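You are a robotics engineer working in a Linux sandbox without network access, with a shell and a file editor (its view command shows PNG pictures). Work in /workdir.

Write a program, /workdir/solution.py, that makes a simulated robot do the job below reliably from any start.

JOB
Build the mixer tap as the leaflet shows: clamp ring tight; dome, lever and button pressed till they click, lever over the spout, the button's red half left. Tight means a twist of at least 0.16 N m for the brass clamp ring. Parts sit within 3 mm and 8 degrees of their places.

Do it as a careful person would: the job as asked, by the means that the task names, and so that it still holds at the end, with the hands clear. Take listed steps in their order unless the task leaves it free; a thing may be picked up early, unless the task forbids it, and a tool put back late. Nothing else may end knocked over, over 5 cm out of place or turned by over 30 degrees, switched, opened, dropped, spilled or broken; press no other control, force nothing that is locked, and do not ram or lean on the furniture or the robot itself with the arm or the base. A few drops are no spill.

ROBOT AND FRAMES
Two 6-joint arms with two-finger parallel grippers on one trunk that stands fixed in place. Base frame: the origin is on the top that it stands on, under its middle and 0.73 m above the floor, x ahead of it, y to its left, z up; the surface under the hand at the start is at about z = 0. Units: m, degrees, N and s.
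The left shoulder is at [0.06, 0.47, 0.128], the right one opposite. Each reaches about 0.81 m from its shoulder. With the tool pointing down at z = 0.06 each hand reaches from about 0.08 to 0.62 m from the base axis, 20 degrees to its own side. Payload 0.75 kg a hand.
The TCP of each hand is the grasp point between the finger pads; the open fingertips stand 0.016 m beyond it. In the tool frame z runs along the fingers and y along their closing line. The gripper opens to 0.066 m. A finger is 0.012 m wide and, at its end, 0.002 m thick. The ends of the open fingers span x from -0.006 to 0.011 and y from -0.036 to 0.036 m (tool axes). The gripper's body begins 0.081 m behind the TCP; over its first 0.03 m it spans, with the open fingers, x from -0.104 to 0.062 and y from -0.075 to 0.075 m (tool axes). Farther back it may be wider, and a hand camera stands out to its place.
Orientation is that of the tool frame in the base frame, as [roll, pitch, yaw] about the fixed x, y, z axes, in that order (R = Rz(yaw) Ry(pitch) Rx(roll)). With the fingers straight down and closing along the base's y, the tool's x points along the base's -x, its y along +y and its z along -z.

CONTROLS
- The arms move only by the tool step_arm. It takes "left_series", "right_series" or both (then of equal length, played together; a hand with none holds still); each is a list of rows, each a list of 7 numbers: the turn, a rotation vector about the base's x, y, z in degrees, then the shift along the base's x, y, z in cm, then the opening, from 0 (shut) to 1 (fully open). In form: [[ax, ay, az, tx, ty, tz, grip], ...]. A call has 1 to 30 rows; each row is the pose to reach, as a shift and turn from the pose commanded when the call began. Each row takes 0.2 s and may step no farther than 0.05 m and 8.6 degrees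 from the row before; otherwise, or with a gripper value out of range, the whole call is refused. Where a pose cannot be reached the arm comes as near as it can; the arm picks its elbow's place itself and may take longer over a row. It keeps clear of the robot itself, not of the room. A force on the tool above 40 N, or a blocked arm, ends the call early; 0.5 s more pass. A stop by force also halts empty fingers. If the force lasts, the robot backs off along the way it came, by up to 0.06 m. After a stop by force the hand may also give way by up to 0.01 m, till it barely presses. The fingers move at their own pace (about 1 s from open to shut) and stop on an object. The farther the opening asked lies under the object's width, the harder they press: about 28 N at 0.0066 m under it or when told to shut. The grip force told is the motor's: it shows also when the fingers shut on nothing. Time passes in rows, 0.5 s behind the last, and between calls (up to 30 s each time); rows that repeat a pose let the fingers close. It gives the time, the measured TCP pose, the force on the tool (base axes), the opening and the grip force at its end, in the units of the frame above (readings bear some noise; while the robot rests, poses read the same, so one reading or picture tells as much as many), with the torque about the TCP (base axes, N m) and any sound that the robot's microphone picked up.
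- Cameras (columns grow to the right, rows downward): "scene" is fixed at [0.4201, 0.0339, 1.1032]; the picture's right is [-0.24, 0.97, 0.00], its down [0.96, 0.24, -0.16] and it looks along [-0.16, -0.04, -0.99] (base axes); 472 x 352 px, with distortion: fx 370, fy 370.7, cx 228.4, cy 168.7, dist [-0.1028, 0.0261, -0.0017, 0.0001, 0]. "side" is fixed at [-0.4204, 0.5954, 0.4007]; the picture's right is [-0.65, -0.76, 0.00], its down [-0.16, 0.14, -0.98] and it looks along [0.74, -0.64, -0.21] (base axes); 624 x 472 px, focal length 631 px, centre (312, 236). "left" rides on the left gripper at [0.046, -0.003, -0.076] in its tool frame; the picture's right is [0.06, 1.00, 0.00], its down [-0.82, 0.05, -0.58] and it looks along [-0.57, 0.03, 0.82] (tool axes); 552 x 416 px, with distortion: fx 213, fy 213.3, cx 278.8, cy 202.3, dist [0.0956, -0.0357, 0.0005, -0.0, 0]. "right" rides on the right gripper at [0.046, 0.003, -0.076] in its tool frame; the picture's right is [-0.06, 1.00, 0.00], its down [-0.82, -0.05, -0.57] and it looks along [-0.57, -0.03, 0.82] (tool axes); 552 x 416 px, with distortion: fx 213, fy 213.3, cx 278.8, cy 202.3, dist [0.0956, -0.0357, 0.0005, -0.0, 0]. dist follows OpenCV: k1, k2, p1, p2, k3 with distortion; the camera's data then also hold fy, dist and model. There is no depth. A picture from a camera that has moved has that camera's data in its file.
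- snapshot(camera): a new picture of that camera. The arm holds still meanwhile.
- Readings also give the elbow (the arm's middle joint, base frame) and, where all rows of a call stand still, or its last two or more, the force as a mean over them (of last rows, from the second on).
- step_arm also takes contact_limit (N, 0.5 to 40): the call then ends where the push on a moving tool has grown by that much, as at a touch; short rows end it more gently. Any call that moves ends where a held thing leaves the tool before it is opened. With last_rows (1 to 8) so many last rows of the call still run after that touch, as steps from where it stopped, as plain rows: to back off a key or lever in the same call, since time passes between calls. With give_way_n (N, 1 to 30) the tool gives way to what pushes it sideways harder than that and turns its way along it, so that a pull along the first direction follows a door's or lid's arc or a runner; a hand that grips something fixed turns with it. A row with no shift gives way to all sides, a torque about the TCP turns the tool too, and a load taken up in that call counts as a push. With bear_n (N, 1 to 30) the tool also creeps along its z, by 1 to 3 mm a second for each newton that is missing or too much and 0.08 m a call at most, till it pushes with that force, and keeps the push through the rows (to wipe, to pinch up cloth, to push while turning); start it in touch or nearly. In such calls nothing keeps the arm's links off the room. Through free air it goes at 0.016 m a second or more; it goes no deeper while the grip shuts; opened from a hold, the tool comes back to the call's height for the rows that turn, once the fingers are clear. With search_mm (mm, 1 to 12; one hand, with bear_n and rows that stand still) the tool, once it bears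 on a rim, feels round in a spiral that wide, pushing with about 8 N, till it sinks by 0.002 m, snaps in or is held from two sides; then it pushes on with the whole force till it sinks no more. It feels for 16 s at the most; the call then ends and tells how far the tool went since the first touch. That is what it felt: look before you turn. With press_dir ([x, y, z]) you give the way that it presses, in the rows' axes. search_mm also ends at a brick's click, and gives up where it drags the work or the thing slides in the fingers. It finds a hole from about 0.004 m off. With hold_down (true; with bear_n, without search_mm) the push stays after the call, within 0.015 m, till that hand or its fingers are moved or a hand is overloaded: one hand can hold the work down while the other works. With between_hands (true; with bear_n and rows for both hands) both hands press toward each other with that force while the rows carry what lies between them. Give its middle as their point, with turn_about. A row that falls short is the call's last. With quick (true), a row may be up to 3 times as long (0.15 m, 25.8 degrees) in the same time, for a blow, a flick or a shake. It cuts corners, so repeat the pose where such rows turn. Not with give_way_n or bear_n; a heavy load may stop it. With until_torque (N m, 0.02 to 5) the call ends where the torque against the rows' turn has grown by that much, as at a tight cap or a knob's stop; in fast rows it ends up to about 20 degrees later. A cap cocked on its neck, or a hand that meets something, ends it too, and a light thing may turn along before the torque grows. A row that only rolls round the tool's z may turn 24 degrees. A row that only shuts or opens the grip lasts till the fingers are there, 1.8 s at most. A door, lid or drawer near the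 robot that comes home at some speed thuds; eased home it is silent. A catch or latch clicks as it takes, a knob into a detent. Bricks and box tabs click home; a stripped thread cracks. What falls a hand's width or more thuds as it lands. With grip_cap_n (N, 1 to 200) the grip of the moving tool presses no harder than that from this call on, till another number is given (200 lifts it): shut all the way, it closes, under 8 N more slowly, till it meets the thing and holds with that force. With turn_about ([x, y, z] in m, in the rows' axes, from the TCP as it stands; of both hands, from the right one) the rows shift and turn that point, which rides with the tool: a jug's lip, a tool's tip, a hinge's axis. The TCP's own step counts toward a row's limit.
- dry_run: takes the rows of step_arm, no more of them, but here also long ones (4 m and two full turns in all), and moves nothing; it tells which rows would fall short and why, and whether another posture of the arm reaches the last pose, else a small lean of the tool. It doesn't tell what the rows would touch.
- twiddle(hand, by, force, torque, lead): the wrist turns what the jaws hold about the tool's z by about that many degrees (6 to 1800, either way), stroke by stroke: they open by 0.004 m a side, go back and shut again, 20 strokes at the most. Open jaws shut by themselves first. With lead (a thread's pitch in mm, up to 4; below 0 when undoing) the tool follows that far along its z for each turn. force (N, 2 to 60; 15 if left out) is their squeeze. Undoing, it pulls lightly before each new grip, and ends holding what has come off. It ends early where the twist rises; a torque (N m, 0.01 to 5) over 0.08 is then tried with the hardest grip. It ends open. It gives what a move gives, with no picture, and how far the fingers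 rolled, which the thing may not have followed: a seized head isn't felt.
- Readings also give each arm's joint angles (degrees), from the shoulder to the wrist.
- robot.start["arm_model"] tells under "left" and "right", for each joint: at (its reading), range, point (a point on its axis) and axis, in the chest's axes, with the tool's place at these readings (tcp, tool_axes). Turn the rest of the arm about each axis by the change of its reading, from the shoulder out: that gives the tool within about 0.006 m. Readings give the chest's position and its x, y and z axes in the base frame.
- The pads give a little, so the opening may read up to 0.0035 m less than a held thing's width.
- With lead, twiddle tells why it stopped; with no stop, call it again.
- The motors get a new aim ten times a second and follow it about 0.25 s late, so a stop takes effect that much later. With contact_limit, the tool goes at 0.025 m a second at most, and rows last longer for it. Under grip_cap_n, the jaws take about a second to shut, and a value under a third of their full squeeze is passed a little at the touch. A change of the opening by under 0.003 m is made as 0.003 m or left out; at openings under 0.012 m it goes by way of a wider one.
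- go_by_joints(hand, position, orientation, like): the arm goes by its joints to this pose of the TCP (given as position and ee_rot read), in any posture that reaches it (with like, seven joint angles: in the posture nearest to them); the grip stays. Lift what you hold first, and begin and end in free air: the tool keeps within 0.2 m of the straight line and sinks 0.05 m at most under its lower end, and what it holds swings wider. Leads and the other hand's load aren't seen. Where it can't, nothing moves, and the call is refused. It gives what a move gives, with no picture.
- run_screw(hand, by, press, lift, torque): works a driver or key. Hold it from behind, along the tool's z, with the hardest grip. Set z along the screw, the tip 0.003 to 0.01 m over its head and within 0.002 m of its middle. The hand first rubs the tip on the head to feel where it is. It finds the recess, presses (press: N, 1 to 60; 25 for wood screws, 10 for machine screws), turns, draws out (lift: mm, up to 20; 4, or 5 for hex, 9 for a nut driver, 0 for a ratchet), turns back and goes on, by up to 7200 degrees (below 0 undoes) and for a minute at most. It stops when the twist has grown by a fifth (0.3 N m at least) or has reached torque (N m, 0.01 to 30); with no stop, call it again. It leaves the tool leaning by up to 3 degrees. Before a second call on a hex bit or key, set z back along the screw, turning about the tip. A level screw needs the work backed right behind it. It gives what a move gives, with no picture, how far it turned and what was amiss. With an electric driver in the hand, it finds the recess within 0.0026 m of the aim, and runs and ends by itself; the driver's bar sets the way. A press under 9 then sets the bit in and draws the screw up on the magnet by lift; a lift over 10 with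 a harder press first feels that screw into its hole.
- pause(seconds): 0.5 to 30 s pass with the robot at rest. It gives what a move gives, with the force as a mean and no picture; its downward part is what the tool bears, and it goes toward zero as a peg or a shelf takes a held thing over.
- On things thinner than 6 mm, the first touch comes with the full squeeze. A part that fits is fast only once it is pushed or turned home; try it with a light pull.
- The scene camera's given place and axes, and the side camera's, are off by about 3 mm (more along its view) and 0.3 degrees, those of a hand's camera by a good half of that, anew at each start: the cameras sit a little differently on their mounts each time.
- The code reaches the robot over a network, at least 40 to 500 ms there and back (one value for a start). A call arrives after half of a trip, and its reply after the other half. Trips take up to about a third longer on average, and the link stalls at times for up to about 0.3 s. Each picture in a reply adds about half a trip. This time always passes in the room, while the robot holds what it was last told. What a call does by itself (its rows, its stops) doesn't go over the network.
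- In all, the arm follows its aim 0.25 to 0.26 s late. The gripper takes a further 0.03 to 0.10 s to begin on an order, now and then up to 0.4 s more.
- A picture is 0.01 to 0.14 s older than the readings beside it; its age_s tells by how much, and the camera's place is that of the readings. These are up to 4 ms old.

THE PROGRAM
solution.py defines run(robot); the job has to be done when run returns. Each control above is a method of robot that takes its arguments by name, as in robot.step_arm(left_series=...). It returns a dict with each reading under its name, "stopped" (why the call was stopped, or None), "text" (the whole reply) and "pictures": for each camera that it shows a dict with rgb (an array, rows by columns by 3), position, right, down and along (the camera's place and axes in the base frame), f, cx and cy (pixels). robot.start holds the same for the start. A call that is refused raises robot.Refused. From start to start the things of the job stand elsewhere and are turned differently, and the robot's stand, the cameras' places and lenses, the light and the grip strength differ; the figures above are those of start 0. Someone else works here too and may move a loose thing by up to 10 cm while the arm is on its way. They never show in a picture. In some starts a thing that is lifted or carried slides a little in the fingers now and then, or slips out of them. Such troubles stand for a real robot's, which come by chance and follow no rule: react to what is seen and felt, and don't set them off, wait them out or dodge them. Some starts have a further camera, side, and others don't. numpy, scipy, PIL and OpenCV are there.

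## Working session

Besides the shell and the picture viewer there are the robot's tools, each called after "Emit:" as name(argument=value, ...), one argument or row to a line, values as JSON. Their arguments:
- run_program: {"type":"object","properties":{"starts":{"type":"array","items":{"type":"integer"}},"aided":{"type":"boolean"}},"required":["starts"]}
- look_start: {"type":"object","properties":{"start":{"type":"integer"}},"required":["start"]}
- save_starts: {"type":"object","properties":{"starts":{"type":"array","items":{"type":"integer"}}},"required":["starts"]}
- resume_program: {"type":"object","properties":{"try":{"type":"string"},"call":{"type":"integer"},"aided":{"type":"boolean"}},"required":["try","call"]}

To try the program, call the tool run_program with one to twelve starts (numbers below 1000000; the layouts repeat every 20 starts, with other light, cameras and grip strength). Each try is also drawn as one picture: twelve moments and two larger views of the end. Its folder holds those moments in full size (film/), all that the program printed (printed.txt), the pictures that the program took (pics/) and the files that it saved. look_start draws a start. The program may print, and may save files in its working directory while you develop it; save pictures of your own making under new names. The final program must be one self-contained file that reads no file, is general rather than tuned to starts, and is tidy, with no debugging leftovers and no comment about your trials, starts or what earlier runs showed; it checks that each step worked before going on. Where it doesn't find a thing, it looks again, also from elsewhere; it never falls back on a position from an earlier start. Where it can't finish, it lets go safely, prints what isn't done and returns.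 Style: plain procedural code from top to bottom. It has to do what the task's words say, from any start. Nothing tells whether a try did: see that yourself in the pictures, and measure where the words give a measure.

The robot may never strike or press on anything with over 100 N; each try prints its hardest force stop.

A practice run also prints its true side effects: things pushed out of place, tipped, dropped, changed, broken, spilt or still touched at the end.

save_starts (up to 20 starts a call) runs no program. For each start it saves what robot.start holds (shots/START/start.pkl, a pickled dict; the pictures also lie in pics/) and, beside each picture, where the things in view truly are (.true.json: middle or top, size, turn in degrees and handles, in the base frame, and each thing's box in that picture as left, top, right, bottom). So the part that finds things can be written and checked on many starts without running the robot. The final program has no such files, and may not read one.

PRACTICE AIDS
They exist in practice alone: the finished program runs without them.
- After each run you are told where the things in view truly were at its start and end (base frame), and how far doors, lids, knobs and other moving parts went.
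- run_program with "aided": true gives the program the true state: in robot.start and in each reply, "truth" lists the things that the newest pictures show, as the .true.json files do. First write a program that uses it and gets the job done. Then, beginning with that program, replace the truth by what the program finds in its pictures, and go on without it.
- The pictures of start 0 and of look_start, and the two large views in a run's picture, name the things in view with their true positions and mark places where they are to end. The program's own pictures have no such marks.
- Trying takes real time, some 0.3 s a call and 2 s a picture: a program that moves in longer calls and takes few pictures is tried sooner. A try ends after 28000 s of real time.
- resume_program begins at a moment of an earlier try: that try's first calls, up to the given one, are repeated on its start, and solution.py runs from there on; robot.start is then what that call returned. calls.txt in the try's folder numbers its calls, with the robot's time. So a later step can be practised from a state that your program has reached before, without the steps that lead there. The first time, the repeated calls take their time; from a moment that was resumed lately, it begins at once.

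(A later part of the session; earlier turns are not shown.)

```bash
cd /workdir && ls && wc -l dev/*.py && cat mk.sh fin.sh && cat dev/d_plan.py
```

```text
H.pkl
S.pkl
ba0.py
ba1.py
dev
dims.py
ed.py
fin.sh
fing.py
fit0.py
fr.py
fr2.py
fr3.py
geo.py
lg.py
lint.py
m1.py
mk.sh
mont.py
old
ov.py
pics
pm.py
pp.py
res.py
rod.sh
runs
shots
solution.py
start0
sv.py
t1.py
t10.py
t11.py
t11b.py
t12.py
t13.py
t14.py
t15.py
t16.py
t17.py
t18.py
t19.py
t2.py
t20.py
t21.py
t22.py
t23.py
t24.py
t25.py
t26.py
t27.py
t28.py
t29.py
t3.py
t30.py
t31.py
t32.py
t33.py
t4.py
t5.py
t6.py
t7.py
t8.py
t9.py
tr.sh
tt.py
ut.py
v
x0.py
x1.py
x2.py
x3.py
x4.py
x5.py
x6.py
   514 dev/a_core.py
   164 dev/b_model.py
    58 dev/c_motion.py
   178 dev/d_plan.py
   288 dev/e_find.py
   748 dev/g_steps.py
    38 dev/m1.py
    32 dev/m2.py
    76 dev/z_dbg.py
  2096 total
#!/bin/bash
cat dev/[a-y]_*.py dev/z_dbg.py "$@" > solution.py
#!/bin/bash
# the final file: no tracing
cat dev/[a-l]_*.py | grep -v '^\s*trace(' | sed 's/^def main(robot):/def run(robot):/' > solution.py
python3 -c "import ast;ast.parse(open('solution.py').read())" && grep -c "" solution.py && grep -n "trace\|vs(" solution.py


# ---------------------------------------------------------------- keeping clear

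def block(frame, x, y, half_x, half_y, rounding, top):
    """An obstacle that stands on the table: a box with rounded corners."""
    return [*apply(frame, [x, y, 0])[:2], heading(frame), half_x, half_y, rounding, top]


def robot_blocks(arms, base=np.eye(4)):
    """The table, the camera mast with its foot, and the arms' bases."""
    mast = [block(base, 0, 0, 0, 0, 0.052, 0.06), block(base, 0, 0, 0, 0, 0.035, 0.105),
            block(base, -0.08, 0, 0.075, 0, 0.025, 1)]
    bases = [block(base, *arm["points"][0][:2], 0, 0, 0.115, 0.2) for arm in arms]
    return [block(base, 0, 0, 9, 9, 0, 0)] + mast + bases


def tap_blocks(tap):
    """The board, the spout, the body, the rod's tube, and the walls behind and beside the table."""
    return [block(tap, -0.02, 0, 0.085, 0.1, 0, BOARD_TOP), block(tap, -0.07, 0, 0.048, 0.015, 0, 0.082),
            block(tap, 0, 0, 0, 0, 0.0275, 0.1), block(tap, 0.05, 0, 0, 0, 0.007, 0.06),
            block(tap, 1.4, 0, 1, 9, 0, 9), block(tap, 0, -1.71, 9, 1, 0, 9)]


def obstacles(room, without=None):
    blocks = room["fixtures"] + room["stands"]
    for name, pose in room["places"].items():
        if name != without:
            blocks += outline_blocks(PARTS[name]["model"], pose)
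    return np.array(blocks)


def outline_blocks(model, pose):
    if tilt(pose) > 15 * DEG:
        corners = apply(pose, model["corners"])
        (x, y), (long, wide), angle = cv2.minAreaRect(corners[:, :2].astype(np.float32))
        return [[x, y, angle * DEG, long / 2, wide / 2, 0, corners[:, 2].max()]]
    blocks = [block(pose, 0, 0, 0, 0, radius, pose[2, 3] + top + 3 * MM) for radius, _, top in model["walls"]]
    return blocks + [block(pose, 0, slab[:, 0].mean(), slab[:, 1].max(), np.ptp(slab[:, 0]) / 2, 0,
                           pose[2, 3] + slab[:, 3].max()) for slab in model["slabs"]]


def gaps(blocks, balls):
    """How near some balls (x, y, z, radius) come to each obstacle."""
    x, y, yaw, half_x, half_y, rounding, top = blocks.T
    east, north = balls[:, :1] - x, balls[:, 1:2] - y
    along = np.abs(east * np.cos(yaw) + north * np.sin(yaw)) - half_x
    across = np.abs(north * np.cos(yaw) - east * np.sin(yaw)) - half_y
    beside = np.hypot(np.maximum(along, 0), np.maximum(across, 0)) + np.minimum(np.maximum(along, across), 0)
    return (np.maximum(beside - rounding, balls[:, 2:3] - top) - balls[:, 3:]).min(0)


def hand_balls(width):
    """The hand as balls in the tool's frame."""
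    balls = []
    for back in (0, 8, 16, 26, 38, 50, 65, 80):
        low, high, thick = (np.interp(back, [0, 50, 95], sizes) for sizes in ([-2, -24, -20], [9, 24, 20], [2, 23, 25]))
        balls += [[x, side * (width / MM / 2 + y), 16 - back, 0] for side in (-1, 1)
                  for x in np.linspace(low, high, 3 + back // 30) for y in (0.1 * back, thick)]
    balls += [[x, y, -96, 15] for x in (-12, 12) for y in range(-60, 61, 20)] + [[48, 0, -84, 15]]
    balls += [[x, y, -108, 20] for x in (-84, -55) for y in (-10, 10)] + [[0, 0, z, 42] for z in (-140, -180, -220)]
    return np.array(balls) * MM


def elbow_ball(arm, joints):
    out, swing = reach_out(joints)[0], -arm["side"] * joints[0]
    upper_arm = 0.306 * np.array([out * np.cos(swing), out * np.sin(swing), np.sqrt(1 - out ** 2)])
    return np.array([[*(arm["points"][1] + upper_arm), 0.06]])


def carried(balls, pose):
    return np.c_[apply(pose, balls[:, :3]), balls[:, 3]]


def strain(arm, blocks, balls, pose, rise):
    """How awkward it is to take this pose and rise from it; infinite where it can't be done. Poses like
    those in which the arm has met a setback with this part count as more awkward."""
    stretch = max(np.linalg.norm(to_wrist(arm, raised(pose, up))) for up in (0, rise))
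    if stretch > 0.595:
        return np.inf
    placed, tips = carried(balls, pose), balls[:, 2] > 0
    tip_gaps = gaps(blocks, placed[tips]) + 2.5 * MM   # the fingertips may brush things
    near = min(gaps(blocks, placed[~tips]).min(), tip_gaps[blocks[:, 6] > placed[:, 2].min()].min(initial=1))
    joints = joints_for(arm, pose, 10 * DEG) if near > 2 * MM else None
    if joints is None or gaps(blocks, elbow_ball(arm, joints)).min() < 0:
        return np.inf
    troubles = [(stretch - 0.56) / 0.025, (0.02 - near) / 0.01, (0.007 - near) / 0.002,
                tilt(pose @ DOWN) / (28 * DEG), (60 - joints[4] / DEG) / 20, abs(joints[5]) / (330 * DEG)]
    snags = sum(apart(pose, snag) < 0.06 and np.linalg.norm(difference(pose, snag)[3:]) < 20 * DEG
                for snag in arm["snags"])
    return (np.maximum(troubles, 0) ** 2).sum() + 1.5 * snags


def easiest(room, without, widths, grips, source, goals, arms=None):
    """The least strain, and the arm, grip and goal that have it. Grips are tool poses in the part's frame;
    the source and each goal are a pose of the part and how far it has to rise there; widths are the
    openings before the grip, in it and after it."""
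    blocks = obstacles(room, without)
    coming, holding, leaving = (hand_balls(min(0.066, width)) for width in np.broadcast_to(widths, 3))
    taking = np.vstack([coming, holding])
    best = (np.inf, None, None, None)
    for arm in arms or room["arms"]:
        known = {}
        for grip in grips:
            first = 0.4 * arm["parked"] + (strain(arm, blocks, taking, source[0] @ grip, source[1]) if source else 0)
            for goal, rise in goals:
                if first < best[0]:
                    key = tuple(np.rint((goal @ grip).ravel() * 999.7).astype(int))
                    if key not in known:
                        known[key] = strain(arm, blocks, leaving, goal @ grip, rise)
                    if first + known[key] < best[0]:
                        best = (first + known[key], arm, grip, goal)
    trace(*(["plan", best[1]["name"], best[0], "lean", tilt(best[2] @ DOWN) / DEG, "yaws", source and heading(source[0] @ best[2]) / DEG, heading(best[3] @ best[2]) / DEG] if best[1] else ["noplan"]))
    return best


def within_reach(arm, pose):
    """The pose, leaning outward as far as it takes to reach it in comfort."""
    towards = bearing(arm, pose[:3, 3])
    for _ in range(20):
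        if np.linalg.norm(to_wrist(arm, pose)) < 0.578:
            break
        pose = nudged(pose, np.array([0, 0, 0, np.sin(towards), -np.cos(towards), 0]) * 2 * DEG)
    return pose


def drawn_in(arm, pose):
    """A pose high up between this one and the shoulder."""
    towards = bearing(arm, pose[:3, 3])
    out = pose.copy()
    out[:3, 3] = arm["points"][1] + [0.31 * np.cos(towards), 0.31 * np.sin(towards), 0.11]
    return out


def travel(room, arm, pose, without=None):
    """Moves the hand to a pose by a way that is clear, once the other hand is out of it."""
    for other in room["arms"]:
        if other is not arm and not other["parked"]:
            park(room, other)
    go_round(room, arm, pose, without)
    arm["parked"] = False


def go_round(room, arm, pose, without=None):
    blocks, balls = obstacles(room, without), hand_balls(max(arm["width"], arm["grip"] * 0.066))
    if arm["held"]:
        corners = apply(arm["held"]["pose"], PARTS[arm["held"]["name"]]["model"]["corners"])
        balls = np.vstack([balls, np.c_[corners, np.zeros(len(corners))]])
    here = true_pose(arm)
    wanted = min(0.015, *(gaps(blocks, carried(balls, end)).min() - 2 * MM for end in (here, pose)))
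    top = max(here[2, 3], pose[2, 3])
    leaving = [[], [at_height(here, top)], [at_height(here, top + 0.05)], [drawn_in(arm, here)],
               [raised(here, 0.05), drawn_in(arm, here)]]
    arriving = [[], [at_height(pose, top)], [at_height(pose, top + 0.05)], [drawn_in(arm, pose)],
                [drawn_in(arm, pose), raised(pose, 0.05)]]
    widest, best = min(wanted, 2 * MM) - 1e-6, None
    for i, k in sorted(np.ndindex(5, 5), key=sum):
        route = [fine_joints(arm)] + [joints_for(arm, within_reach(arm, stop)) for stop in leaving[i] + arriving[k]]
        route.append(joints_for(arm, pose))
        if any(joints is None for joints in route):
            continue
        gap = min(gaps(blocks, carried(balls, true_pose(arm, read, a + (b - a) * count / 16))).min()
                  for a, b in zip(route, route[1:]) for count, read in enumerate(way_between(arm, a, b, 16)))
        if gap > widest:
            widest, best = gap, route
        if gap >= wanted:
            break
    if best is None:
        raise Setback("no clear way")
    for joints in best[1:]:
        drive(arm, joints)


def park(room, arm):
    arm["grip"] = 1.0
    point = arm["points"][1] + [0.27, -0.03 * arm["side"], 0.14]
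    go_round(room, arm, hand_down(point, bearing(arm, point)))
    arm["parked"] = True
```

```bash
cd /workdir && cat dev/g_steps.py
```

```text
# ---------------------------------------------------------------- the parts and how they are handled

def part(model, sure, pad, width, squeeze, over, gate, inside, release, seat, yaw=None, x=0.0, press=None):
    """How a part is handled, from millimetres and newtons.

    sure: the likeness from which it counts as seen. pad, width, squeeze: the height on it, the width and
    the force of the grip. Heights of its foot on the tap: over what is there already, at the gate where it
    has to be lined up, where it is surely inside, where it is let go, and in its seat. yaw, x: its turn
    (None if it is round) and its place. press: the opening and the height at which fingertips push it home."""
    return dict(model=model, sure=sure, pad=pad * MM, width=width * MM, squeeze=squeeze, over=over * MM,
                gate=gate * MM, inside=inside * MM, release=release * MM, seat=seat * MM, yaw=yaw, x=x * MM,
                press=press and np.array(press) * MM)


PARTS = {
    "foot seal": part(SEAL, 0.62, 7, 34, 6, 112, 112, 113, 108, 82),
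    "cartridge": part(CARTRIDGE, 0.6, 52, 9, 60, 119, 119, 106, 90, 90, yaw=-90 * DEG, press=(2, 62)),
    "clamp ring": part(RING, 0.37, 9, 48, 60, 152, 119, 115.5, 111, 106),
    "dome": part(DOME, 0.5, 11, 54, 60, 152, 127, 123.5, 101, 100, press=(33, 35)),
    "limiter ring": part(LIMITER, 0.42, 6.5, 23.5, 20, 152, 152, 148.5, 139, 134),
    "lever": part(LEVER, 0.52, 9, 44, 60, 152, 146, 142.5, 136, 135, yaw=-90 * DEG, press=(9, 30)),
    "button": part(BUTTON, 0.3, 12, 18, 60, 165, 165, 163.5, 161, 159, yaw=-90 * DEG, press=(4, 14)),
    "waste rod": part(ROD, 0.65, 84, 14, 60, 62, 60, 56.5, 46, 18, x=50),
}
CLICKING = ("dome", "lever", "button")
# The parts that go on another part: which, and at what height on it.
GUIDES = {"clamp ring": ("cartridge", 0.043), "button": ("lever", 0.03)}
# The parts that are gripped elsewhere when they lie on their side: at what height on them, and how wide.
LYING_GRIPS = {"cartridge": (0.026, 0.035), "lever": (0.0312, 0.0168)}
PAD = np.array([0.003, 0, 0.012])   # where the fingers touch, in the tool's frame
ALL_ROUND = np.arange(0, 360, 15) * DEG
LEANS = np.array([0, 10, -10, 18, -18, 25, -25, 31, 37, 43, 50]) * DEG
FALLEN, UPTURNED = 35 * DEG, 115 * DEG
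RELEASE = 0.011   # how much wider than a part the fingers open to let it go


def grips_for(name, height, width, leans, yaws=ALL_ROUND):
    """The grips at which no other piece of the part, such as a lever's arm, is in the fingers' way."""
    grips, by_its_top = [], height > highest(name, np.eye(4))
    for lean, yaw in product(leans, yaws):
        grip = hand_down([0, 0, height], yaw) @ turn([0, -lean, 0]) @ shift(*-PAD)
        x, y, z = apply(inverse(grip), PARTS[name]["model"]["edges"][:, :3]).T
        back = FINGERTIP + 2 * MM - z
        in_the_way = (np.abs(y) > width / 2 + 0.5 * MM) & (back > 0) & (np.abs(x - PAD[0]) < 7 * MM + 0.45 * back)
        if by_its_top or not in_the_way.any():
            grips.append(grip)
    return grips


def seat_of(room, name, height="seat"):
    spec = PARTS[name]
    return room["tap"] @ shift(spec["x"], 0, spec[height]) @ spin(spec["yaw"] or 0.0)


def turning_of(name):
    """How far, in degrees, a fit may turn the part about its axis."""
    return 5 if name in ("lever", "cartridge") else 0.1


# ---------------------------------------------------------------- looking

def look_at(room, point, distance=0.12, leans=(0, 18, 35), sides=ALL_ROUND):
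    """A view of a point, if it can be from another side than before, and the arm that has taken it."""
    used = [yaw for spot, yaw in room["looks"] if np.linalg.norm(spot - point) < 0.03]
    for unlike in np.array([70, 40, 20, -1]) * DEG:
        yaws = [yaw for yaw in sides if all(abs(wrapped(yaw - old)) > unlike for old in used)]
        poses = [hand_down([0, 0, 0], yaw) @ turn([0, -lean * DEG, 0]) @ shift(0.3 * distance - 0.02, 0, -distance)
                 for lean in leans for yaw in yaws]
        least, arm, pose, _ = easiest(room, None, 0.066, poses, None, [(shift(*point), 0)])
        if least < (4 if unlike > 0 else np.inf):
            room["looks"].append((point, heading(pose)))
            arm["grip"] = 1.0
            travel(room, arm, shift(*point) @ pose)
            return look(arm), arm
    raise Setback("no hand can get a look at it")


def look_at_tap(arm):
    """A view near the tap, and what has to be added to the hand's pose to match it."""
    view = look(arm)
    sight_board(arm, view)
    return view, view["tool"] @ inverse(true_pose(arm))


def look_from_above(room):
    """The scene camera's view with both hands out of the way."""
    for arm in room["arms"]:
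        if not arm["parked"]:
            park(room, arm)
    view = as_view(room["robot"].snapshot(camera="scene")["pictures"]["scene"])
    view["pose"] = room["scene offset"] @ view["pose"]
    return view


def calibrate(room, arm):
    """Has the arm look at its fingers, and at the tap's board from several sides."""
    sight_fingers(arm, look(arm))
    seen = 0
    for x, y, z, yaw in ((-0.02, 0.05, 0.24, 90), (-0.04, 0.04, 0.17, 45), (0, 0.03, 0.17, 135),
                         (0, 0, 0.2, 180), (-0.02, 0.1, 0.16, 90), (0, 0, 0.17, 20)):
        pose = within_reach(arm, room["tap"] @ hand_down([x, y * arm["side"], z], -yaw * arm["side"] * DEG))
        if np.isfinite(strain(arm, obstacles(room), hand_balls(0.066), pose, 0)):
            travel(room, arm, pose)
            seen += sight_board(arm, look(arm))
    trace("calibrated", seen, arm["fix"][14:16] / MM, arm["fix"][16] / DEG)
    if seen < 3:
        raise Setback("the tap's board is not seen")


def survey(room):
    """Finds the tap, calibrates both arms on it, and notes what stands on the table."""
    scene = look_from_above(room)
    views = [scene] + [as_view(room["robot"].start["pictures"][arm["name"]]) for arm in room["arms"]]
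    taps = [find_tap(view) for view in views]
    if all(tap is None for tap in taps):
        raise Setback("the tap is not seen")
    room["tap"][:] = next(tap for tap in taps if tap is not None)
    room["fixtures"] += tap_blocks(room["tap"]) + find_leaflet(scene)
    left, right = room["arms"]
    calibrate(room, right)
    room["tap"][:] = inverse(footing(right, right["fix"])) @ room["tap"]
    right["fix"][14:] = 0
    if taps[0] is not None:
        room["scene offset"] = room["tap"] @ inverse(taps[0])
    scene["pose"] = room["scene offset"] @ scene["pose"]
    calibrate(room, left)
    base = shift(*np.mean([right["fix"][14:16], left["fix"][14:16], room["scene offset"][:2, 3]], axis=0))
    room["fixtures"] = robot_blocks(room["arms"], base) + tap_blocks(room["tap"]) + find_leaflet(scene)
    room["stands"] = find_stands(cleared(room, scene))
    for name in ("clamp ring", "limiter ring", "dome", "lever", "cartridge", "foot seal", "button"):
        for score, pose in sightings(room, cleared(room, scene, room["places"]), name)[:1]:
            trace("survey", name, score, vs(name, pose))
            if score > PARTS[name]["sure"]:
                room["places"][name] = pose
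    locate(room, "waste rod")


def refine(room, view, name, pose):
    """The pose of a part that rests near this pose, perhaps leaning on something; and the edges' share."""
    model = PARTS[name]["model"]
    turning = 5 if FALLEN < tilt(pose) < np.pi - FALLEN else turning_of(name)
    pose = red_side(view, name, pose)
    others = [] if on_even_ground(room, name, pose) else [raised(pose, 0.002)]
    pose, share = best_fit(view, model, pose, leeway((2, 2, 0.3), (0.3, 0.3, turning)), others,
                           leeway((3, 3, 4), (12, 12, turning)), model["middle"][2])
    return red_side(view, name, pose), share


def sight_part(room, view, name, before):
    """The part's pose in a close view, where it was seen at this pose a moment ago."""
    score, shifted = shifted_to_match(cleared(room, view), name, before, 0.012)
    loose, shown = lowest(name, before) < 2 * BOARD_TOP, score > 0.7 * PARTS[name]["sure"]
    pose, share = refine(room, view, name, before)
    moved = refine(room, view, name, shifted)
    if loose and shown and moved[1] > share + 0.04:
        pose, share = moved
    trace("sight", score, share, vs(name, pose))
    if loose and not shown and share < 0.5 or np.linalg.norm(difference(pose, before)[3:]) > 30 * DEG:
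        raise Setback("it has moved")
    return pose


def fallen_rests(room, name):
    """How else than upright the part may rest, once it has been seen somewhere or sought in vain."""
    return list(PARTS[name]["model"]["rests"]) if room["times"][name, "seen"] + room["times"][name, "lost"] else []


def weigh_up(room, view, name, matches):
    """The matches whose edges the view shows, too: the merit and the refined pose of each, the best first."""
    found = []
    for score, pose in matches:
        pose, share = refine(room, view, name, pose)
        share = 0.5 if name == "waste rod" else share   # a thin mirror's edges tell little
        if share > (0.38 if tilt(pose) > FALLEN else 0.25):
            found.append((score + share, pose))
    found.sort(key=lambda one: -one[0])
    trace("inspect", name, *["%d: %.2f" % (round(tilt(p) / DEG), m) for m, p in found[:5]], vs(name, found[0][1]) if found else "")
    return found[:6]


def inspect(room, name, point):
    """The part's pose if a close look finds it near the point; where it may have fallen, a second look
    from another side decides how it rests. Notes what stands round it, too."""
    view = look_at(room, point)[0]
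    for other in list(PARTS)[:-1]:
        if other != name and other not in room["done"]:
            score, pose = best_match(room, cleared(room, view), other, rest_poses(other), point, 0.09)
            if score > PARTS[other]["sure"] + 0.15:
                room["places"][other] = pose
    view, likelier = cleared(room, view, room["places"]), 0.05 if room["times"][name, "taken"] else 0.2
    if name == "clamp ring":   # upturned, it still looks much like an upright one
        likelier -= 0.2
    matches = [(score + likelier, pose) for score, pose in best_matches(room, view, name, *UPRIGHT, point)
               if name != "waste rod" or in_stand(room, view, pose)]
    matches += [match for rest in fallen_rests(room, name) for match in best_matches(room, view, name, rest, point)]
    found = weigh_up(room, view, name, matches)
    if any(tilt(pose) > FALLEN and merit > found[0][0] - 0.4 for merit, pose in found):
        view = cleared(room, look_at(room, middle_of(name, found[0][1]), 0.08)[0], room["places"])
        matches = [(merit, *shifted_to_match(view, name, pose, 0.016)) for merit, pose in found]
        found = weigh_up(room, view, name, [(merit + score, pose) for merit, score, pose in matches])
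    return found[0][1] if found else None


def in_stand(room, view, pose):
    wood = share_of(view, "wood", ground_grid(at_height(pose, STAND_TOP), 0.01, 0.002))
    return wood > 0.4 and not ground_at(room, pose[:3, 3])


def leads(room, name, last):
    """Points where the part may be: where it was last, then what the scene camera and the hands see."""
    if last is not None:
        yield last
    if name == "waste rod":
        yield from (np.array([*stand[:2], 0.06]) for stand in list(room["stands"]))
    spots = [apply(room["tap"], [x, y, 0]) for x in (-0.29, -0.09, 0.11) for y in (-0.36, -0.14, 0.14, 0.36)]
    spots.sort(key=lambda spot: np.linalg.norm(spot - (0 if last is None else last)))
    for spot in [None] + spots:
        try:
            view = look_from_above(room) if spot is None else look_at(room, spot, 0.21)[0]
        except Setback:
            continue
        view = cleared(room, view, room["places"])
        if name == "waste rod":
            yield from (np.array([*stand[:2], 0.06]) for stand in find_stands(view))
        for rests in ([] if name == "waste rod" else UPRIGHT, fallen_rests(room, name)):
            for score, pose in sightings(room, view, name, rests)[:3]:
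                trace("lead", score, pose[:3, 3] / MM)
                if score > PARTS[name]["sure"] * (0.5 if spot is None else 0.85):
                    yield middle_of(name, pose)


def locate(room, name):
    """Finds the part on the table, passing over what has been taken for it again and again in vain."""
    last, tried = room["places"].pop(name, None), []
    room["times"][name, "seen"] += last is not None
    for point in leads(room, name, None if last is None else middle_of(name, last)):
        if sum(np.linalg.norm(point[:2] - other) < 0.02 for other in tried) > 1:
            continue
        tried.append(point[:2])
        try:
            pose = inspect(room, name, point)
        except Setback:
            continue
        if pose is not None and sum(apart(pose, earlier) < 0.012 for earlier in room["found"][-4:]) < 4:
            room["found"].append(pose)
            room["places"][name] = pose
            if name == "waste rod" and tilt(pose) < FALLEN:
                stand = shift(*pose[:2, 3]) @ spin(heading(room["tap"]))
                room["stands"] = [one for one in room["stands"] if np.linalg.norm(one[:2] - pose[:2, 3]) > 0.03] \
                    + [block(stand, 0, 0, 0.014, 0.014, 0, STAND_TOP), block(stand, 0, 0, 0.014, 0.024, 0, 0.004)]
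            return pose
    room["times"][name, "lost"] += 1
    room["found"] = []
    raise Setback("it is nowhere to be seen")


def find_lug(room, pose):
    """The cartridge's pose with its true turn, for which a hand goes round it till the lug shows; else None."""
    turns = np.arange(0, 360, 3) * DEG
    signs, room["looks"] = 0 * turns, []
    for leans in [(18, 30)] * 4 + [(0, 18)] * 3:
        view = look_at(room, middle_of("cartridge", pose), 0.1, leans)[0]
        pose = room["places"]["cartridge"] = sight_part(room, view, "cartridge", pose)
        signs += ndimage.uniform_filter1d(lug_signs(view, pose, turns), 3, mode="wrap")
        pose = pose @ spin(turns[signs.argmax()] - heading(pose))
        rival = signs[np.abs(wrapped(turns - heading(pose))) > 35 * DEG].max()
        trace("lug", signs.max(), rival, vs("cartridge", pose))
        if signs.max() > max(0.45, rival + 0.35):
            return refine(room, view, "cartridge", pose)[0]
    return None


def perches(room, view, name):
    """Guesses at how the part may sit cocked on the tap, or half way in."""
    model = PARTS[name]["model"]
    for height, lean in (("gate", 0), ("gate", 18 * DEG), ("gate", 36 * DEG), ("inside", 12 * DEG)):
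        middle = seat_of(room, name, height) @ shift(*model["middle"])
        for way in ALL_ROUND[::3] if lean else [0]:
            step = [0, 0, -0.5 * np.sin(lean) * model["walls"][0, 0], lean * np.cos(way), lean * np.sin(way), 0]
            pose = nudged(middle, np.array(step)) @ shift(*-model["middle"])
            yield shifted_to_match(view, name, pose, 0.014, margin=False)[1]


def sight_in_tube(room):
    """The rod's pose if a look from the side shows its knob over the tube, against the board; else None."""
< truncated lines 288-441 >
... move(arm, within_reach(arm, at_height(true_pose(arm), highest(name, pose) + 0.032)), 0.012)
    if arm["width"] < width:   # the fingertips have wedged themselves in the bore's mouth
        set_grip(arm, width)


def free_places(room, name, pose, count=14):
    """This pose of the part, set on the table at its clearest spots and turned every way."""
    blocks = obstacles(room, name)[1:]
    space = {(x, y): gaps(blocks, np.array([[x, y, 0, 0]])).min()
             for x in np.arange(0.1, 0.5, 0.05) for y in np.arange(-0.36, 0.37, 0.06)}
    spots = sorted((spot for spot in space if space[spot] > 0.04),
                   key=lambda spot: 0.1 * np.hypot(spot[0] - 0.3, abs(spot[1]) - 0.25) - min(space[spot], 0.1))
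    pose = shift(*-middle_of(name, pose)[:2], -lowest(name, pose)) @ pose
    corners = np.c_[PARTS[name]["model"]["corners"], np.zeros(len(PARTS[name]["model"]["corners"]))]
    places = [shift(*spot) @ spin(yaw) @ pose for spot in spots[:count] for yaw in ALL_ROUND[::2]]
    return [(place, 0.04) for place in places if gaps(blocks, carried(corners, place)).min() > 0.015]


def put_down(room, arm, goal):
    travel(room, arm, raised(goal, 0.025) @ inverse(arm["held"]["pose"]))
    settle(arm, raised(goal, 0.005), arm["held"]["pose"], 0.01, 2 * MM)
    dip(arm, held_pose(arm)[2, 3] - goal[2, 3] + 3 * MM)
    let_go(room, arm)


def lying_poses(name, across):
    """The part on its side, tipped over about a line across it unless it can only lie in its own ways."""
    if name == "lever":
        return [turn([0, angle, 0]) @ spin(roll) for angle, roll in LEVER["rests"] if angle < UPTURNED]
    return [turn(across * angle * DEG) for angle in (90, -90)]


def spare_place(room, arm):
    """Where the held part can be put down: upright or nearly, else on its side, else as it hangs."""
    name, held = arm["held"]["name"], arm["held"]["pose"]
    standing = [turn(held[1, :3] * angle * DEG) for angle in (0, 15, -15)]
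    for rest in standing + lying_poses(name, held[1, :3]) + [held_pose(arm)]:
        places = free_places(room, name, rest)
        goal = easiest(room, None, arm["width"] + RELEASE, [inverse(held)], None, places, [arm])[3]
        if goal is not None:
            return goal
    raise Setback("there is no place to put it down")


def level_grips(name, pose, height, width, leans, slant):
    """Grips of a fallen part in which the hand leans by so many degrees, positive with its camera on
    top, and the fingers close along a line that is level to within slant degrees."""
    return [grip for lean in np.array(leans) * DEG for side in (1, -1)
            for grip in grips_for(name, height, width, [side * tilt(pose) - lean])
            if abs((pose @ grip)[2, 1]) < np.sin(slant * DEG) and (pose @ grip)[2, 2] < 0
            and abs((pose @ grip)[2, 0] - np.sin(lean)) < 0.2]


def easiest_way(room, name, widths, grips, plain, goals):
    """The least strain, the arm, the grip and the goal to move the part with; and whether that is one of
    these goals and not just a spot on the table, reached by a plain grip, from which it is handier to go on."""
    pose = room["places"][name]
    least, *way = easiest(room, name, widths, grips, (pose, 0.05), goals)
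    if least > (10 if tilt(pose) > FALLEN else np.inf if name == "waste rod" else 5):
        ending, arm, grip, _ = easiest(room, name, widths, grips, None, goals)
        places = free_places(room, name, pose if tilt(pose) > FALLEN else np.eye(4), 60) if arm else []
        blocks, balls = obstacles(room, name), hand_balls(0.066)
        onward = np.array([ending + strain(arm, blocks, balls, place @ grip, 0.05) for place, _ in places])
        handy = np.flatnonzero(onward < min(onward.min(initial=np.inf) + 0.8, least - 2.5))
        first, *detour = easiest(room, name, widths, plain, (pose, 0.05), [places[k] for k in handy])
        if first + 2.5 < least:
            return first + 2.5, *detour, False
    return least, *way, True


def choose_way(room, name, height, width, goals):
    """The opening and the easiest way to move the part; in a tight corner with less opening, from more grips."""
    pose = room["places"][name]
    if tilt(pose) < FALLEN:
        grips = plain = grips_for(name, height, width, LEANS)
        many = grips_for(name, height, width, np.arange(-24, 41, 4) * DEG, np.arange(0, 360, 5) * DEG)
    else:
        leans = (46, 40, 33) if tilt(pose) > 60 * DEG else (33, 20, 10)
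        grips = level_grips(name, pose, height, width, leans, 37 if name == "lever" and tilt(pose) > UPTURNED else 12)
        plain = level_grips(name, pose, height, width, (0, 15, -15, 30, -30), 37)
        many = level_grips(name, pose, height, width, range(-40, 50, 5), 50)
    least, best = np.inf, None
    for spare, choice, handicap in ((0.02, plain, 0), (0.008, plain, 1.5), (0.008, many, 1.5)):
        widths = width + np.array([spare, -0.006, RELEASE])
        cost, *way = easiest_way(room, name, widths, grips, choice, goals)
        if cost + handicap < least:
            least, best = cost + handicap, (widths[0], *way)
        if least < 8:
            break
    if best is None:
        raise Setback("no hand can get at it")
    return best


def set_upright(room, name):
    """Takes a fallen part with the hand leaning one way and puts it down leaning the other way. An
    upturned part cannot be turned far enough in one go, and is laid on its side."""
    pose, spec = room["places"][name], PARTS[name]
    (height, width), rests = LYING_GRIPS.get(name, (spec["pad"], spec["width"])), [np.eye(4)]
    if tilt(pose) > UPTURNED:
        height, width = min(spec["pad"], highest(name, np.eye(4)) - 0.0075), spec["width"]
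        rests = lying_poses(name, None) if name == "lever" else [pose]
    goals = [place for rest in rests for place in free_places(room, name, rest)]
    opening, arm, grip, goal, direct = choose_way(room, name, height, width, goals)
    take(room, arm, name, grip, width, opening)
    put_down(room, arm, spare_place(room, arm) if direct else goal)


def bring(room, name):
    """Picks the part up and puts it on the tap, or, where that is too awkward, at a handier spot."""
    spec, pose, seat = PARTS[name], room["places"][name], seat_of(room, name, "release")
    if spec["yaw"] is None and tilt(pose) < FALLEN:
        room["places"][name] = pose @ spin(heading(seat) - heading(pose))
    yaws = ALL_ROUND if spec["yaw"] is None else [0]
    goals = [(seat @ spin(yaw), spec["over"] + 0.02 - spec["release"]) for yaw in yaws]
    opening, arm, grip, goal, direct = choose_way(room, name, spec["pad"], spec["width"], goals)
    take(room, arm, name, grip, spec["width"], opening)
    (put_on if direct else put_down)(room, arm, goal)


def press_home(room, name):
    """Pushes the part down with the fingertips, till it clicks or takes the whole force. Leaning
    fingertips touch with a corner, which has to be over the middle; further tries go to either side."""
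    spec, pose = PARTS[name], room["places"][name]
    width, height = spec["press"]
    upright = shift(*apply(pose, [0, 0, height]))
    aside = (0, 2.5 * MM, -2.5 * MM)[room["times"][name, "pressed"] % 3]
    room["times"][name, "pressed"] += 1
    grips = [hand_down([0, 0, 0], yaw) @ turn([0, -lean, 0]) @ shift(-aside - (0.011 if lean else 0.004), 0, -FINGERTIP)
             for lean in LEANS[LEANS >= 0] for yaw in ALL_ROUND]
    above = (raised(upright, 0.02), 0)
    _, arm, grip, _ = easiest(room, name, width, grips, above, [above])
    if arm is None:
        raise Setback("no hand can get at it")
    touch = upright @ grip
    arm["grip"] = width / 0.066
    travel(room, arm, at_height(touch, max(touch[2, 3], spec["over"] + 0.01) + 0.02))
    set_grip(arm, width, grip_cap_n=200)
    move(arm, raised(touch, 0.012), 0.01)
    touch = inverse(look_at_tap(arm)[1]) @ touch
    settle(arm, raised(touch, 0.003), level=2 * MM)
    dip(arm, 0.008)
    sink(arm, raised(touch, spec["seat"] - pose[2, 3] - 0.006), 33)
    trace("pressed", true_pose(arm)[2, 3] - touch[2, 3] + pose[2, 3], arm["clicks"])
    move(arm, raised(touch, 0.022), 0.012)


def screw_down(room):
    """Turns the clamp ring clockwise, stroke by stroke; True once it is tight. A ring that binds in
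    the first strokes may only be cocked, and does not count as tight yet."""
    axis = room["tap"][:3, 3]
    arm = min(room["arms"], key=lambda one: np.linalg.norm(one["points"][1] - axis))
    start = hand_down(axis + [0, 0, 0.131], bearing(arm, axis) + 120 * DEG) @ shift(-1 * MM)
    arm["grip"] = 1.0
    travel(room, arm, within_reach(arm, raised(start, 0.045)), "cartridge")
    clockwise = -np.sign(forward(arm, arm["joints"])[1][5, 5]) * np.eye(6)[5]
    twist = 0.0
    for _ in range(8):
        move(arm, raised(start, 0.002), 0.012)
        settle(arm, start, near=1 * MM, level=2 * MM)
        set_grip(arm, 0, grip_cap_n=200)
        if abs(arm["width"] - PARTS["clamp ring"]["width"]) > 5 * MM:
            raise Setback("the fingers did not get round it")
        before = fine_joints(arm)
        if not drive(arm, before + clockwise * 228 * DEG, until_torque=0.2):
            for _ in range(8):
                play_rows(arm, [[0, 0, 0, 0, 0, -k * DEG] for k in (1, 2)])
                twist = max(twist, arm["twist"])
                if twist > 0.36:
                    break
        trace("stroke", (fine_joints(arm) - before) @ clockwise / DEG, twist)
        set_grip(arm, 0.066)
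        room["times"]["clamp ring", "turned"] += 1
        if twist > 0.26:
            break
    move(arm, within_reach(arm, raised(true_pose(arm), 0.045)), 0.012)
    return twist > 0.26 and room["times"]["clamp ring", "turned"] >= 4


def recover(room):
    """After a setback: lifts the hand at work, and puts down what it still holds."""
    for arm in room["arms"]:
        if arm["parked"]:
            continue
        arm["snags"].append(true_pose(arm))
        ease_off(arm)
        held = arm["held"]
        if held and arm["width"] < 3 * MM:
            room["places"][held["name"]] = raised(held_pose(arm), -lowest(held["name"], held_pose(arm)))
            held = arm["held"] = None
        if not held and arm["grip"] == 0:
            set_grip(arm, arm["width"] + 0.02)
        pose = true_pose(arm)
        height = 0.2 if apart(pose, room["tap"]) < 0.07 else 0.1
        if held and apart(pose, room["tap"]) < 0.07:
            height = pose[2, 3] + PARTS[held["name"]]["over"] + 0.01 - lowest(held["name"], held_pose(arm))
        if pose[2, 3] < height:
            move(arm, within_reach(arm, at_height(pose, height)), 0.012)
        if held:
            put_down(room, arm, spare_place(room, arm))


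# ---------------------------------------------------------------- the job

def is_placed(room, name, pose):
    """Whether the part sits on the tap so that it only has to be pressed or screwed home."""
    spec, seat = PARTS[name], seat_of(room, name)
    if name == "foot seal":   # the cartridge pushes it down the bore
        return apart(pose, seat) < 4 * MM
    slack = min(3.5 + room["times"][name, "taken"] / 2, 6) if name == "button" else 12   # the others are keyed
    return (apart(pose, seat) < 3.5 * MM and pose[2, 3] < min(spec["inside"], spec["release"] + 0.012) + 1 * MM
            and tilt(pose) < 8 * DEG
            and (spec["yaw"] is None or abs(wrapped(heading(pose) - heading(seat))) < slack * DEG))


def fasten(room, name):
    """Presses or screws the placed part home; True if it is fast."""
    def clicked():
        return sum(arm["clicks"] for arm in room["arms"]) > CLICKING.index(name)
    if name == "clamp ring":
        return screw_down(room)
    if name == "cartridge" and room["places"][name][2, 3] > PARTS[name]["seat"] + 0.0035:
        press_home(room, name)
        return False
    if name in CLICKING and not clicked():
        press_home(room, name)
        return clicked()
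    return True


def advance(room, name, near_tap):
    """Finds where the part is and does the next thing that it needs; True once it is fast."""
    pose = None
    for _ in range(2 * near_tap):
        pose = sight_on_tap(room, name) if pose is None else pose
    if pose is None:
        pose = locate(room, name)
        if name == "cartridge" and tilt(pose) < FALLEN:
            pose = find_lug(room, pose)
    if pose is None or tilt(pose) > FALLEN and name != "waste rod":
        room["places"][name] = room["places"][name] if pose is None else pose
        set_upright(room, name)
        return False
    room["places"][name] = pose
    if is_placed(room, name, pose):
        return fasten(room, name)
    bring(room, name)
    return False


def fit(room, name):
    """One step of the leaflet. It goes on from whatever it finds till the part is fast; False if it never is."""
    near_tap = troubled = False
    for arm in room["arms"]:
        arm["snags"] = []
    for _ in range(16):
        try:
            if troubled:
                recover(room)
            troubled = False
            if advance(room, name, near_tap and (name not in room["places"]
                                                 or apart(room["places"][name], seat_of(room, name)) < 0.06)):
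                room["places"][name] = at_height(room["places"][name], PARTS[name]["seat"])
                return True
        except (Setback, room["robot"].Refused) as setback:
            print(f"{name}: {setback}")
            trace("SETBACK", name, setback)
            troubled = True
        near_tap = True
        if room["times"][name, "lost"] > 1:
            break
    return False


def withdraw(room):
    """Puts down what is still held and takes both hands clear."""
    for _ in range(3):
        try:
            recover(room)
            for arm in room["arms"]:
                park(room, arm)
            return
        except (Setback, room["robot"].Refused) as setback:
            print("Withdrawing:", setback)


def main(robot):
    tap = np.eye(4)
    arms = [new_arm(robot, name, tap) for name in ("left", "right")]
    room = {"robot": robot, "tap": tap, "arms": arms, "fixtures": robot_blocks(arms), "stands": [], "places": {},
            "done": [], "looks": [], "found": [], "times": Counter(), "scene offset": np.eye(4)}
    trace("room", room)
    try:
        survey(room)
        for name in PARTS:
            trace("STEP", name)
            if not fit(room, name):
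                break
            room["done"].append(name)
        if "button" in room["done"]:   # a catch may have popped open since
            room["done"].remove("button")
            if any(fasten(room, "button") for _ in range(3)):
                room["done"].append("button")
    except (Setback, robot.Refused) as setback:
        print("Stopped:", setback)
    withdraw(room)
    missing = [name for name in PARTS if name not in room["done"]]
    print("Not done: " + ", ".join(missing) if missing else "The tap is built.")
```

```bash
cd /workdir && sed -n 286,445p dev/g_steps.py
```

```text
def sight_in_tube(room):
    """The rod's pose if a look from the side shows its knob over the tube, against the board; else None."""
    seat, sides = seat_of(room, "waste rod"), ALL_ROUND[np.abs(np.sin(ALL_ROUND)) > 0.8] + heading(room["tap"])
    view, arm = look_at(room, apply(seat, [0, 0, 0.07]), 0.08, (0, -15, -30, 37, 45), sides)
    sight_board(arm, view)
    knob = ground_grid(raised(seat, 0.09), 0.004, 0.001)
    trace("on tap", share_of(view, SHINY, knob), share_of(view, "wood", knob), vs("waste rod", seat))
    return seat if share_of(view, SHINY, knob) > 0.3 + share_of(view, "wood", knob) else None


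def sight_on_tap(room, name):
    """The part's pose if it is on the tap, however badly; else None."""
    if name == "waste rod":
        return sight_in_tube(room)
    spec, seat, turning = PARTS[name], seat_of(room, name), turning_of(name)
    resting = at_height(seat, spec["release"]) if name in ("foot seal", "clamp ring") else seat
    view, arm = look_at(room, middle_of(name, resting), 0.04 + spec["model"]["middle"][2], (0, -15, 15, -30))
    sight_board(arm, view)
    view["in the way"] = [(BODY, room["tap"])]
    straight = [at_height(seat, z) for z in np.arange(spec["seat"] + 0.003, spec["gate"] + 0.002, 0.005)]
    beyond_doubt = 0.27 if name == "foot seal" else 0.55
    for guesses, edges, colours in ((straight, beyond_doubt, 0.37), (perches(room, view, name), 0.48, 0.58),
                                    (straight, 0.27, 0.37)):
        pose, share = best_fit(view, spec["model"], resting, leeway((0.8, 0.8, 2.5), (1, 1, turning)), guesses,
                               leeway((3, 3, 3), (8, 8, 2 * turning)), spec["model"]["middle"][2])
        pose = red_side(view, name, pose)
        shown = likeness(view, spec["model"], pose, margin=False)[0][0]
        if name == "lever":
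            shown -= likeness(view, LIMITER, room["places"]["limiter ring"], margin=False)[0][0]
        trace("on tap", shown, share, difference(pose, seat) / np.repeat([MM, DEG], 3), vs(name, pose))
        if share > edges and shown > colours:
            return pose
        if name == "foot seal" and share_of(view, DARK, ground_grid(seat_of(room, name, "gate"), 0.012, 0.001)) > 0.15:
            return seat
    return None


# ---------------------------------------------------------------- handling

def take(room, arm, name, grip, width, opening):
    """Picks the part up from where it was seen last, by a grip of that width."""
    spec, pose = PARTS[name], room["places"][name]
    clear = highest(name, pose) - apply(pose @ grip, [0, 0, FINGERTIP])[2]
    arm["grip"] = min(1.0, opening / 0.066)
    travel(room, arm, raised(pose @ grip, clear + 0.035))
    for above in (clear + 0.008, min(clear, 0.008)):
        pose = room["places"][name] = sight_part(room, look(arm), name, pose)
        move(arm, raised(pose @ grip, above + 0.003), 0.012)
        settle(arm, raised(pose @ grip, above), near=1.2 * MM, level=5 * MM)
    room["times"][name, "taken"] += 1
    settle(arm, pose @ grip, near=0.9 * MM, tries=5)
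    pose = room["places"][name] = sight_part(room, look(arm), name, pose)
    if np.any(np.abs((inverse(true_pose(arm)) @ pose @ grip)[:3, 3]) > [4 * MM, 7 * MM, 4 * MM]):
        raise Setback("the fingers did not get round it")
    held = inverse(true_pose(arm)) @ pose
    held[1, 3] -= apply(held @ grip, PAD)[1]
    if name == "cartridge" and width == spec["width"]:   # the fingers square its stem up
        held = held @ spin(wrapped(np.arctan2(-held[1, 0], held[1, 1]), np.pi / 2))
    set_grip(arm, 0, grip_cap_n=spec["squeeze"])
    arm["held"] = dict(name=name, pose=held, anchor=held, width=width, pad=apply(grip, PAD)[2])
    del room["places"][name]
    check_held(arm)
    rise = 0.045 if lowest(name, pose) < 2 * BOARD_TOP else spec["over"] + 0.012 - pose[2, 3]
    if name == "waste rod" and tilt(pose) < FALLEN:   # the mouth of its stand sets it straight in the fingers
        move(arm, at_height(pose, STAND_TOP - 0.012) @ inverse(held), 0.008)
        settle(arm, at_height(pose, STAND_TOP - 0.006), held, 0.5 * MM, 2 * MM)
        rise = 0.024
    move(arm, raised(true_pose(arm), rise), 0.015)
    sight_held(arm, look(arm))


def check_held(arm):
    if not 0.75 * arm["held"]["width"] - 1 * MM < arm["width"] < arm["held"]["width"] + 4 * MM:
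        raise Setback("it is not in the fingers")


def held_pose(arm):
    return true_pose(arm) @ arm["held"]["pose"]


def sight_held(arm, view):
    """Finds how the part lies in the fingers now."""
    check_held(arm)
    held = arm["held"]
    guess = view["tool"] @ held["anchor"]
    frame = guess @ spin(np.arctan2(-held["anchor"][1, 0], held["anchor"][1, 1]))   # y along the closing line
    turning = 4 if held["name"] == "lever" else 0.1
    spread, wider = leeway((0.7, 0.5, 2), (1, 1.3, turning), frame), leeway((4, 0.6, 4), (1.5, 8, 2 * turning), frame)
    pose, share = best_fit(view, PARTS[held["name"]]["model"], guess, spread, [guess, view["tool"] @ held["pose"]],
                           wider, held["pad"])
    pose = red_side(view, held["name"], pose)
    trace("held", share, difference(pose, guess) / np.repeat([MM, DEG], 3), vs(held["name"], pose))
    if share > 0.35:
        held["pose"] = inverse(view["tool"]) @ pose
        if np.any(np.abs(difference(pose, guess)) > np.repeat([3 * MM, 3 * DEG], 3)):
            held["anchor"] = held["pose"]


def line_up(room, arm, goal):
    """Brings the held part to the goal, by the look of both. Gives the goal as the arm reckons it."""
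    view, offset = look_at_tap(arm)
    sight_held(arm, view)
    name = arm["held"]["name"]
    if name in GUIDES:
        guide, height = GUIDES[name]
        view["in the way"] = [(PARTS[name]["model"], view["tool"] @ arm["held"]["pose"]), (BODY, room["tap"])]
        spread = leeway((0.8, 0.8, 0.2), (0.1, 0.1, 1))
        pose, share = fit_part(view, PARTS[guide]["model"], room["places"][guide], spread)
        trace("guide", share, difference(pose, room["places"][guide])[:2] / MM, vs(guide, pose))
        pose = pose if share > 0.4 else room["places"][guide]
        goal = shift(*(apply(pose, [0, 0, height]) - room["tap"][:3, 3])[:2]) @ goal
    goal = inverse(offset) @ goal
    if tilt(held_pose(arm)) > 15 * DEG:
        raise Setback("it has turned in the fingers")
    if tilt(held_pose(arm)) > 2.5 * DEG:
        move(arm, raised(goal, 0.005) @ inverse(arm["held"]["pose"]), 0.008)
    settle(arm, goal, arm["held"]["pose"], 0.5 * MM, 2 * MM)
    return goal


def put_on(room, arm, goal):
    """Takes the held part to the tap and lowers it into its place, feeling round where it stands on a rim."""
    held = arm["held"]
    name, spec = held["name"], PARTS[held["name"]]
    travel(room, arm, at_height(goal, spec["over"] + 0.02) @ inverse(held["pose"]))
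    sight_held(arm, look_at_tap(arm)[0])
    if spec["over"] > spec["gate"] + 0.01:
        settle(arm, at_height(goal, spec["over"] + 0.015), held["pose"], 1.5 * MM, 8 * MM)
    move(arm, at_height(goal, spec["gate"] + 0.012) @ inverse(held["pose"]), 0.008)
    settle(arm, at_height(goal, spec["gate"] + 0.006), held["pose"], 1.5 * MM, 3 * MM)
    pattern = np.array([(0, 0), (0, 0), (1, 0), (-1, 0), (0, 1), (0, -1), (2, 1), (-2, -1), (-1, 2), (1, -2)])
    for aside in pattern * (1.8 if name == "waste rod" else 1) * MM:   # the rod's foot is far from the fingers
        aim, clicks = line_up(room, arm, shift(*aside) @ at_height(goal, spec["gate"] + 0.003)), arm["clicks"]
        dip(arm, held_pose(arm)[2, 3] - max(spec["release"], spec["gate"] - 0.0055))
        straight = name != "cartridge" or sink(arm, at_height(aim, spec["seat"] - 0.004) @ inverse(held["pose"]), 28)
        sight_held(arm, look(arm))
        trace("dip", held_pose(arm)[2, 3], arm["push"])
        if straight and held_pose(arm)[2, 3] < spec["inside"]:
            if name != "cartridge" and held_pose(arm)[2, 3] > spec["release"] + 0.004:
                sink(arm, at_height(aim, spec["release"]) @ inverse(held["pose"]), TOUCH)
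            else:
                ease_off(arm)
            trace("sunk", held_pose(arm)[2, 3])
            if arm["clicks"] > clicks or held_pose(arm)[2, 3] < spec["release"] + 0.016:
                return let_go(room, arm)
        settle(arm, at_height(aim, max(aim[2, 3], held_pose(arm)[2, 3] + 0.003) + 0.002), held["pose"], 2 * MM, 2 * MM)
    raise Setback("it does not go in")


def let_go(room, arm):
    """Opens the fingers and lifts them clear of the part."""
    name, width = arm["held"]["name"], arm["held"]["width"]
    pose = room["places"][name] = held_pose(arm)
    arm["held"], room["looks"] = None, []
    set_grip(arm, width + RELEASE)
    move(arm, within_reach(arm, at_height(true_pose(arm), highest(name, pose) + 0.032)), 0.012)
    if arm["width"] < width:   # the fingertips have wedged themselves in the bore's mouth
        set_grip(arm, width)
```

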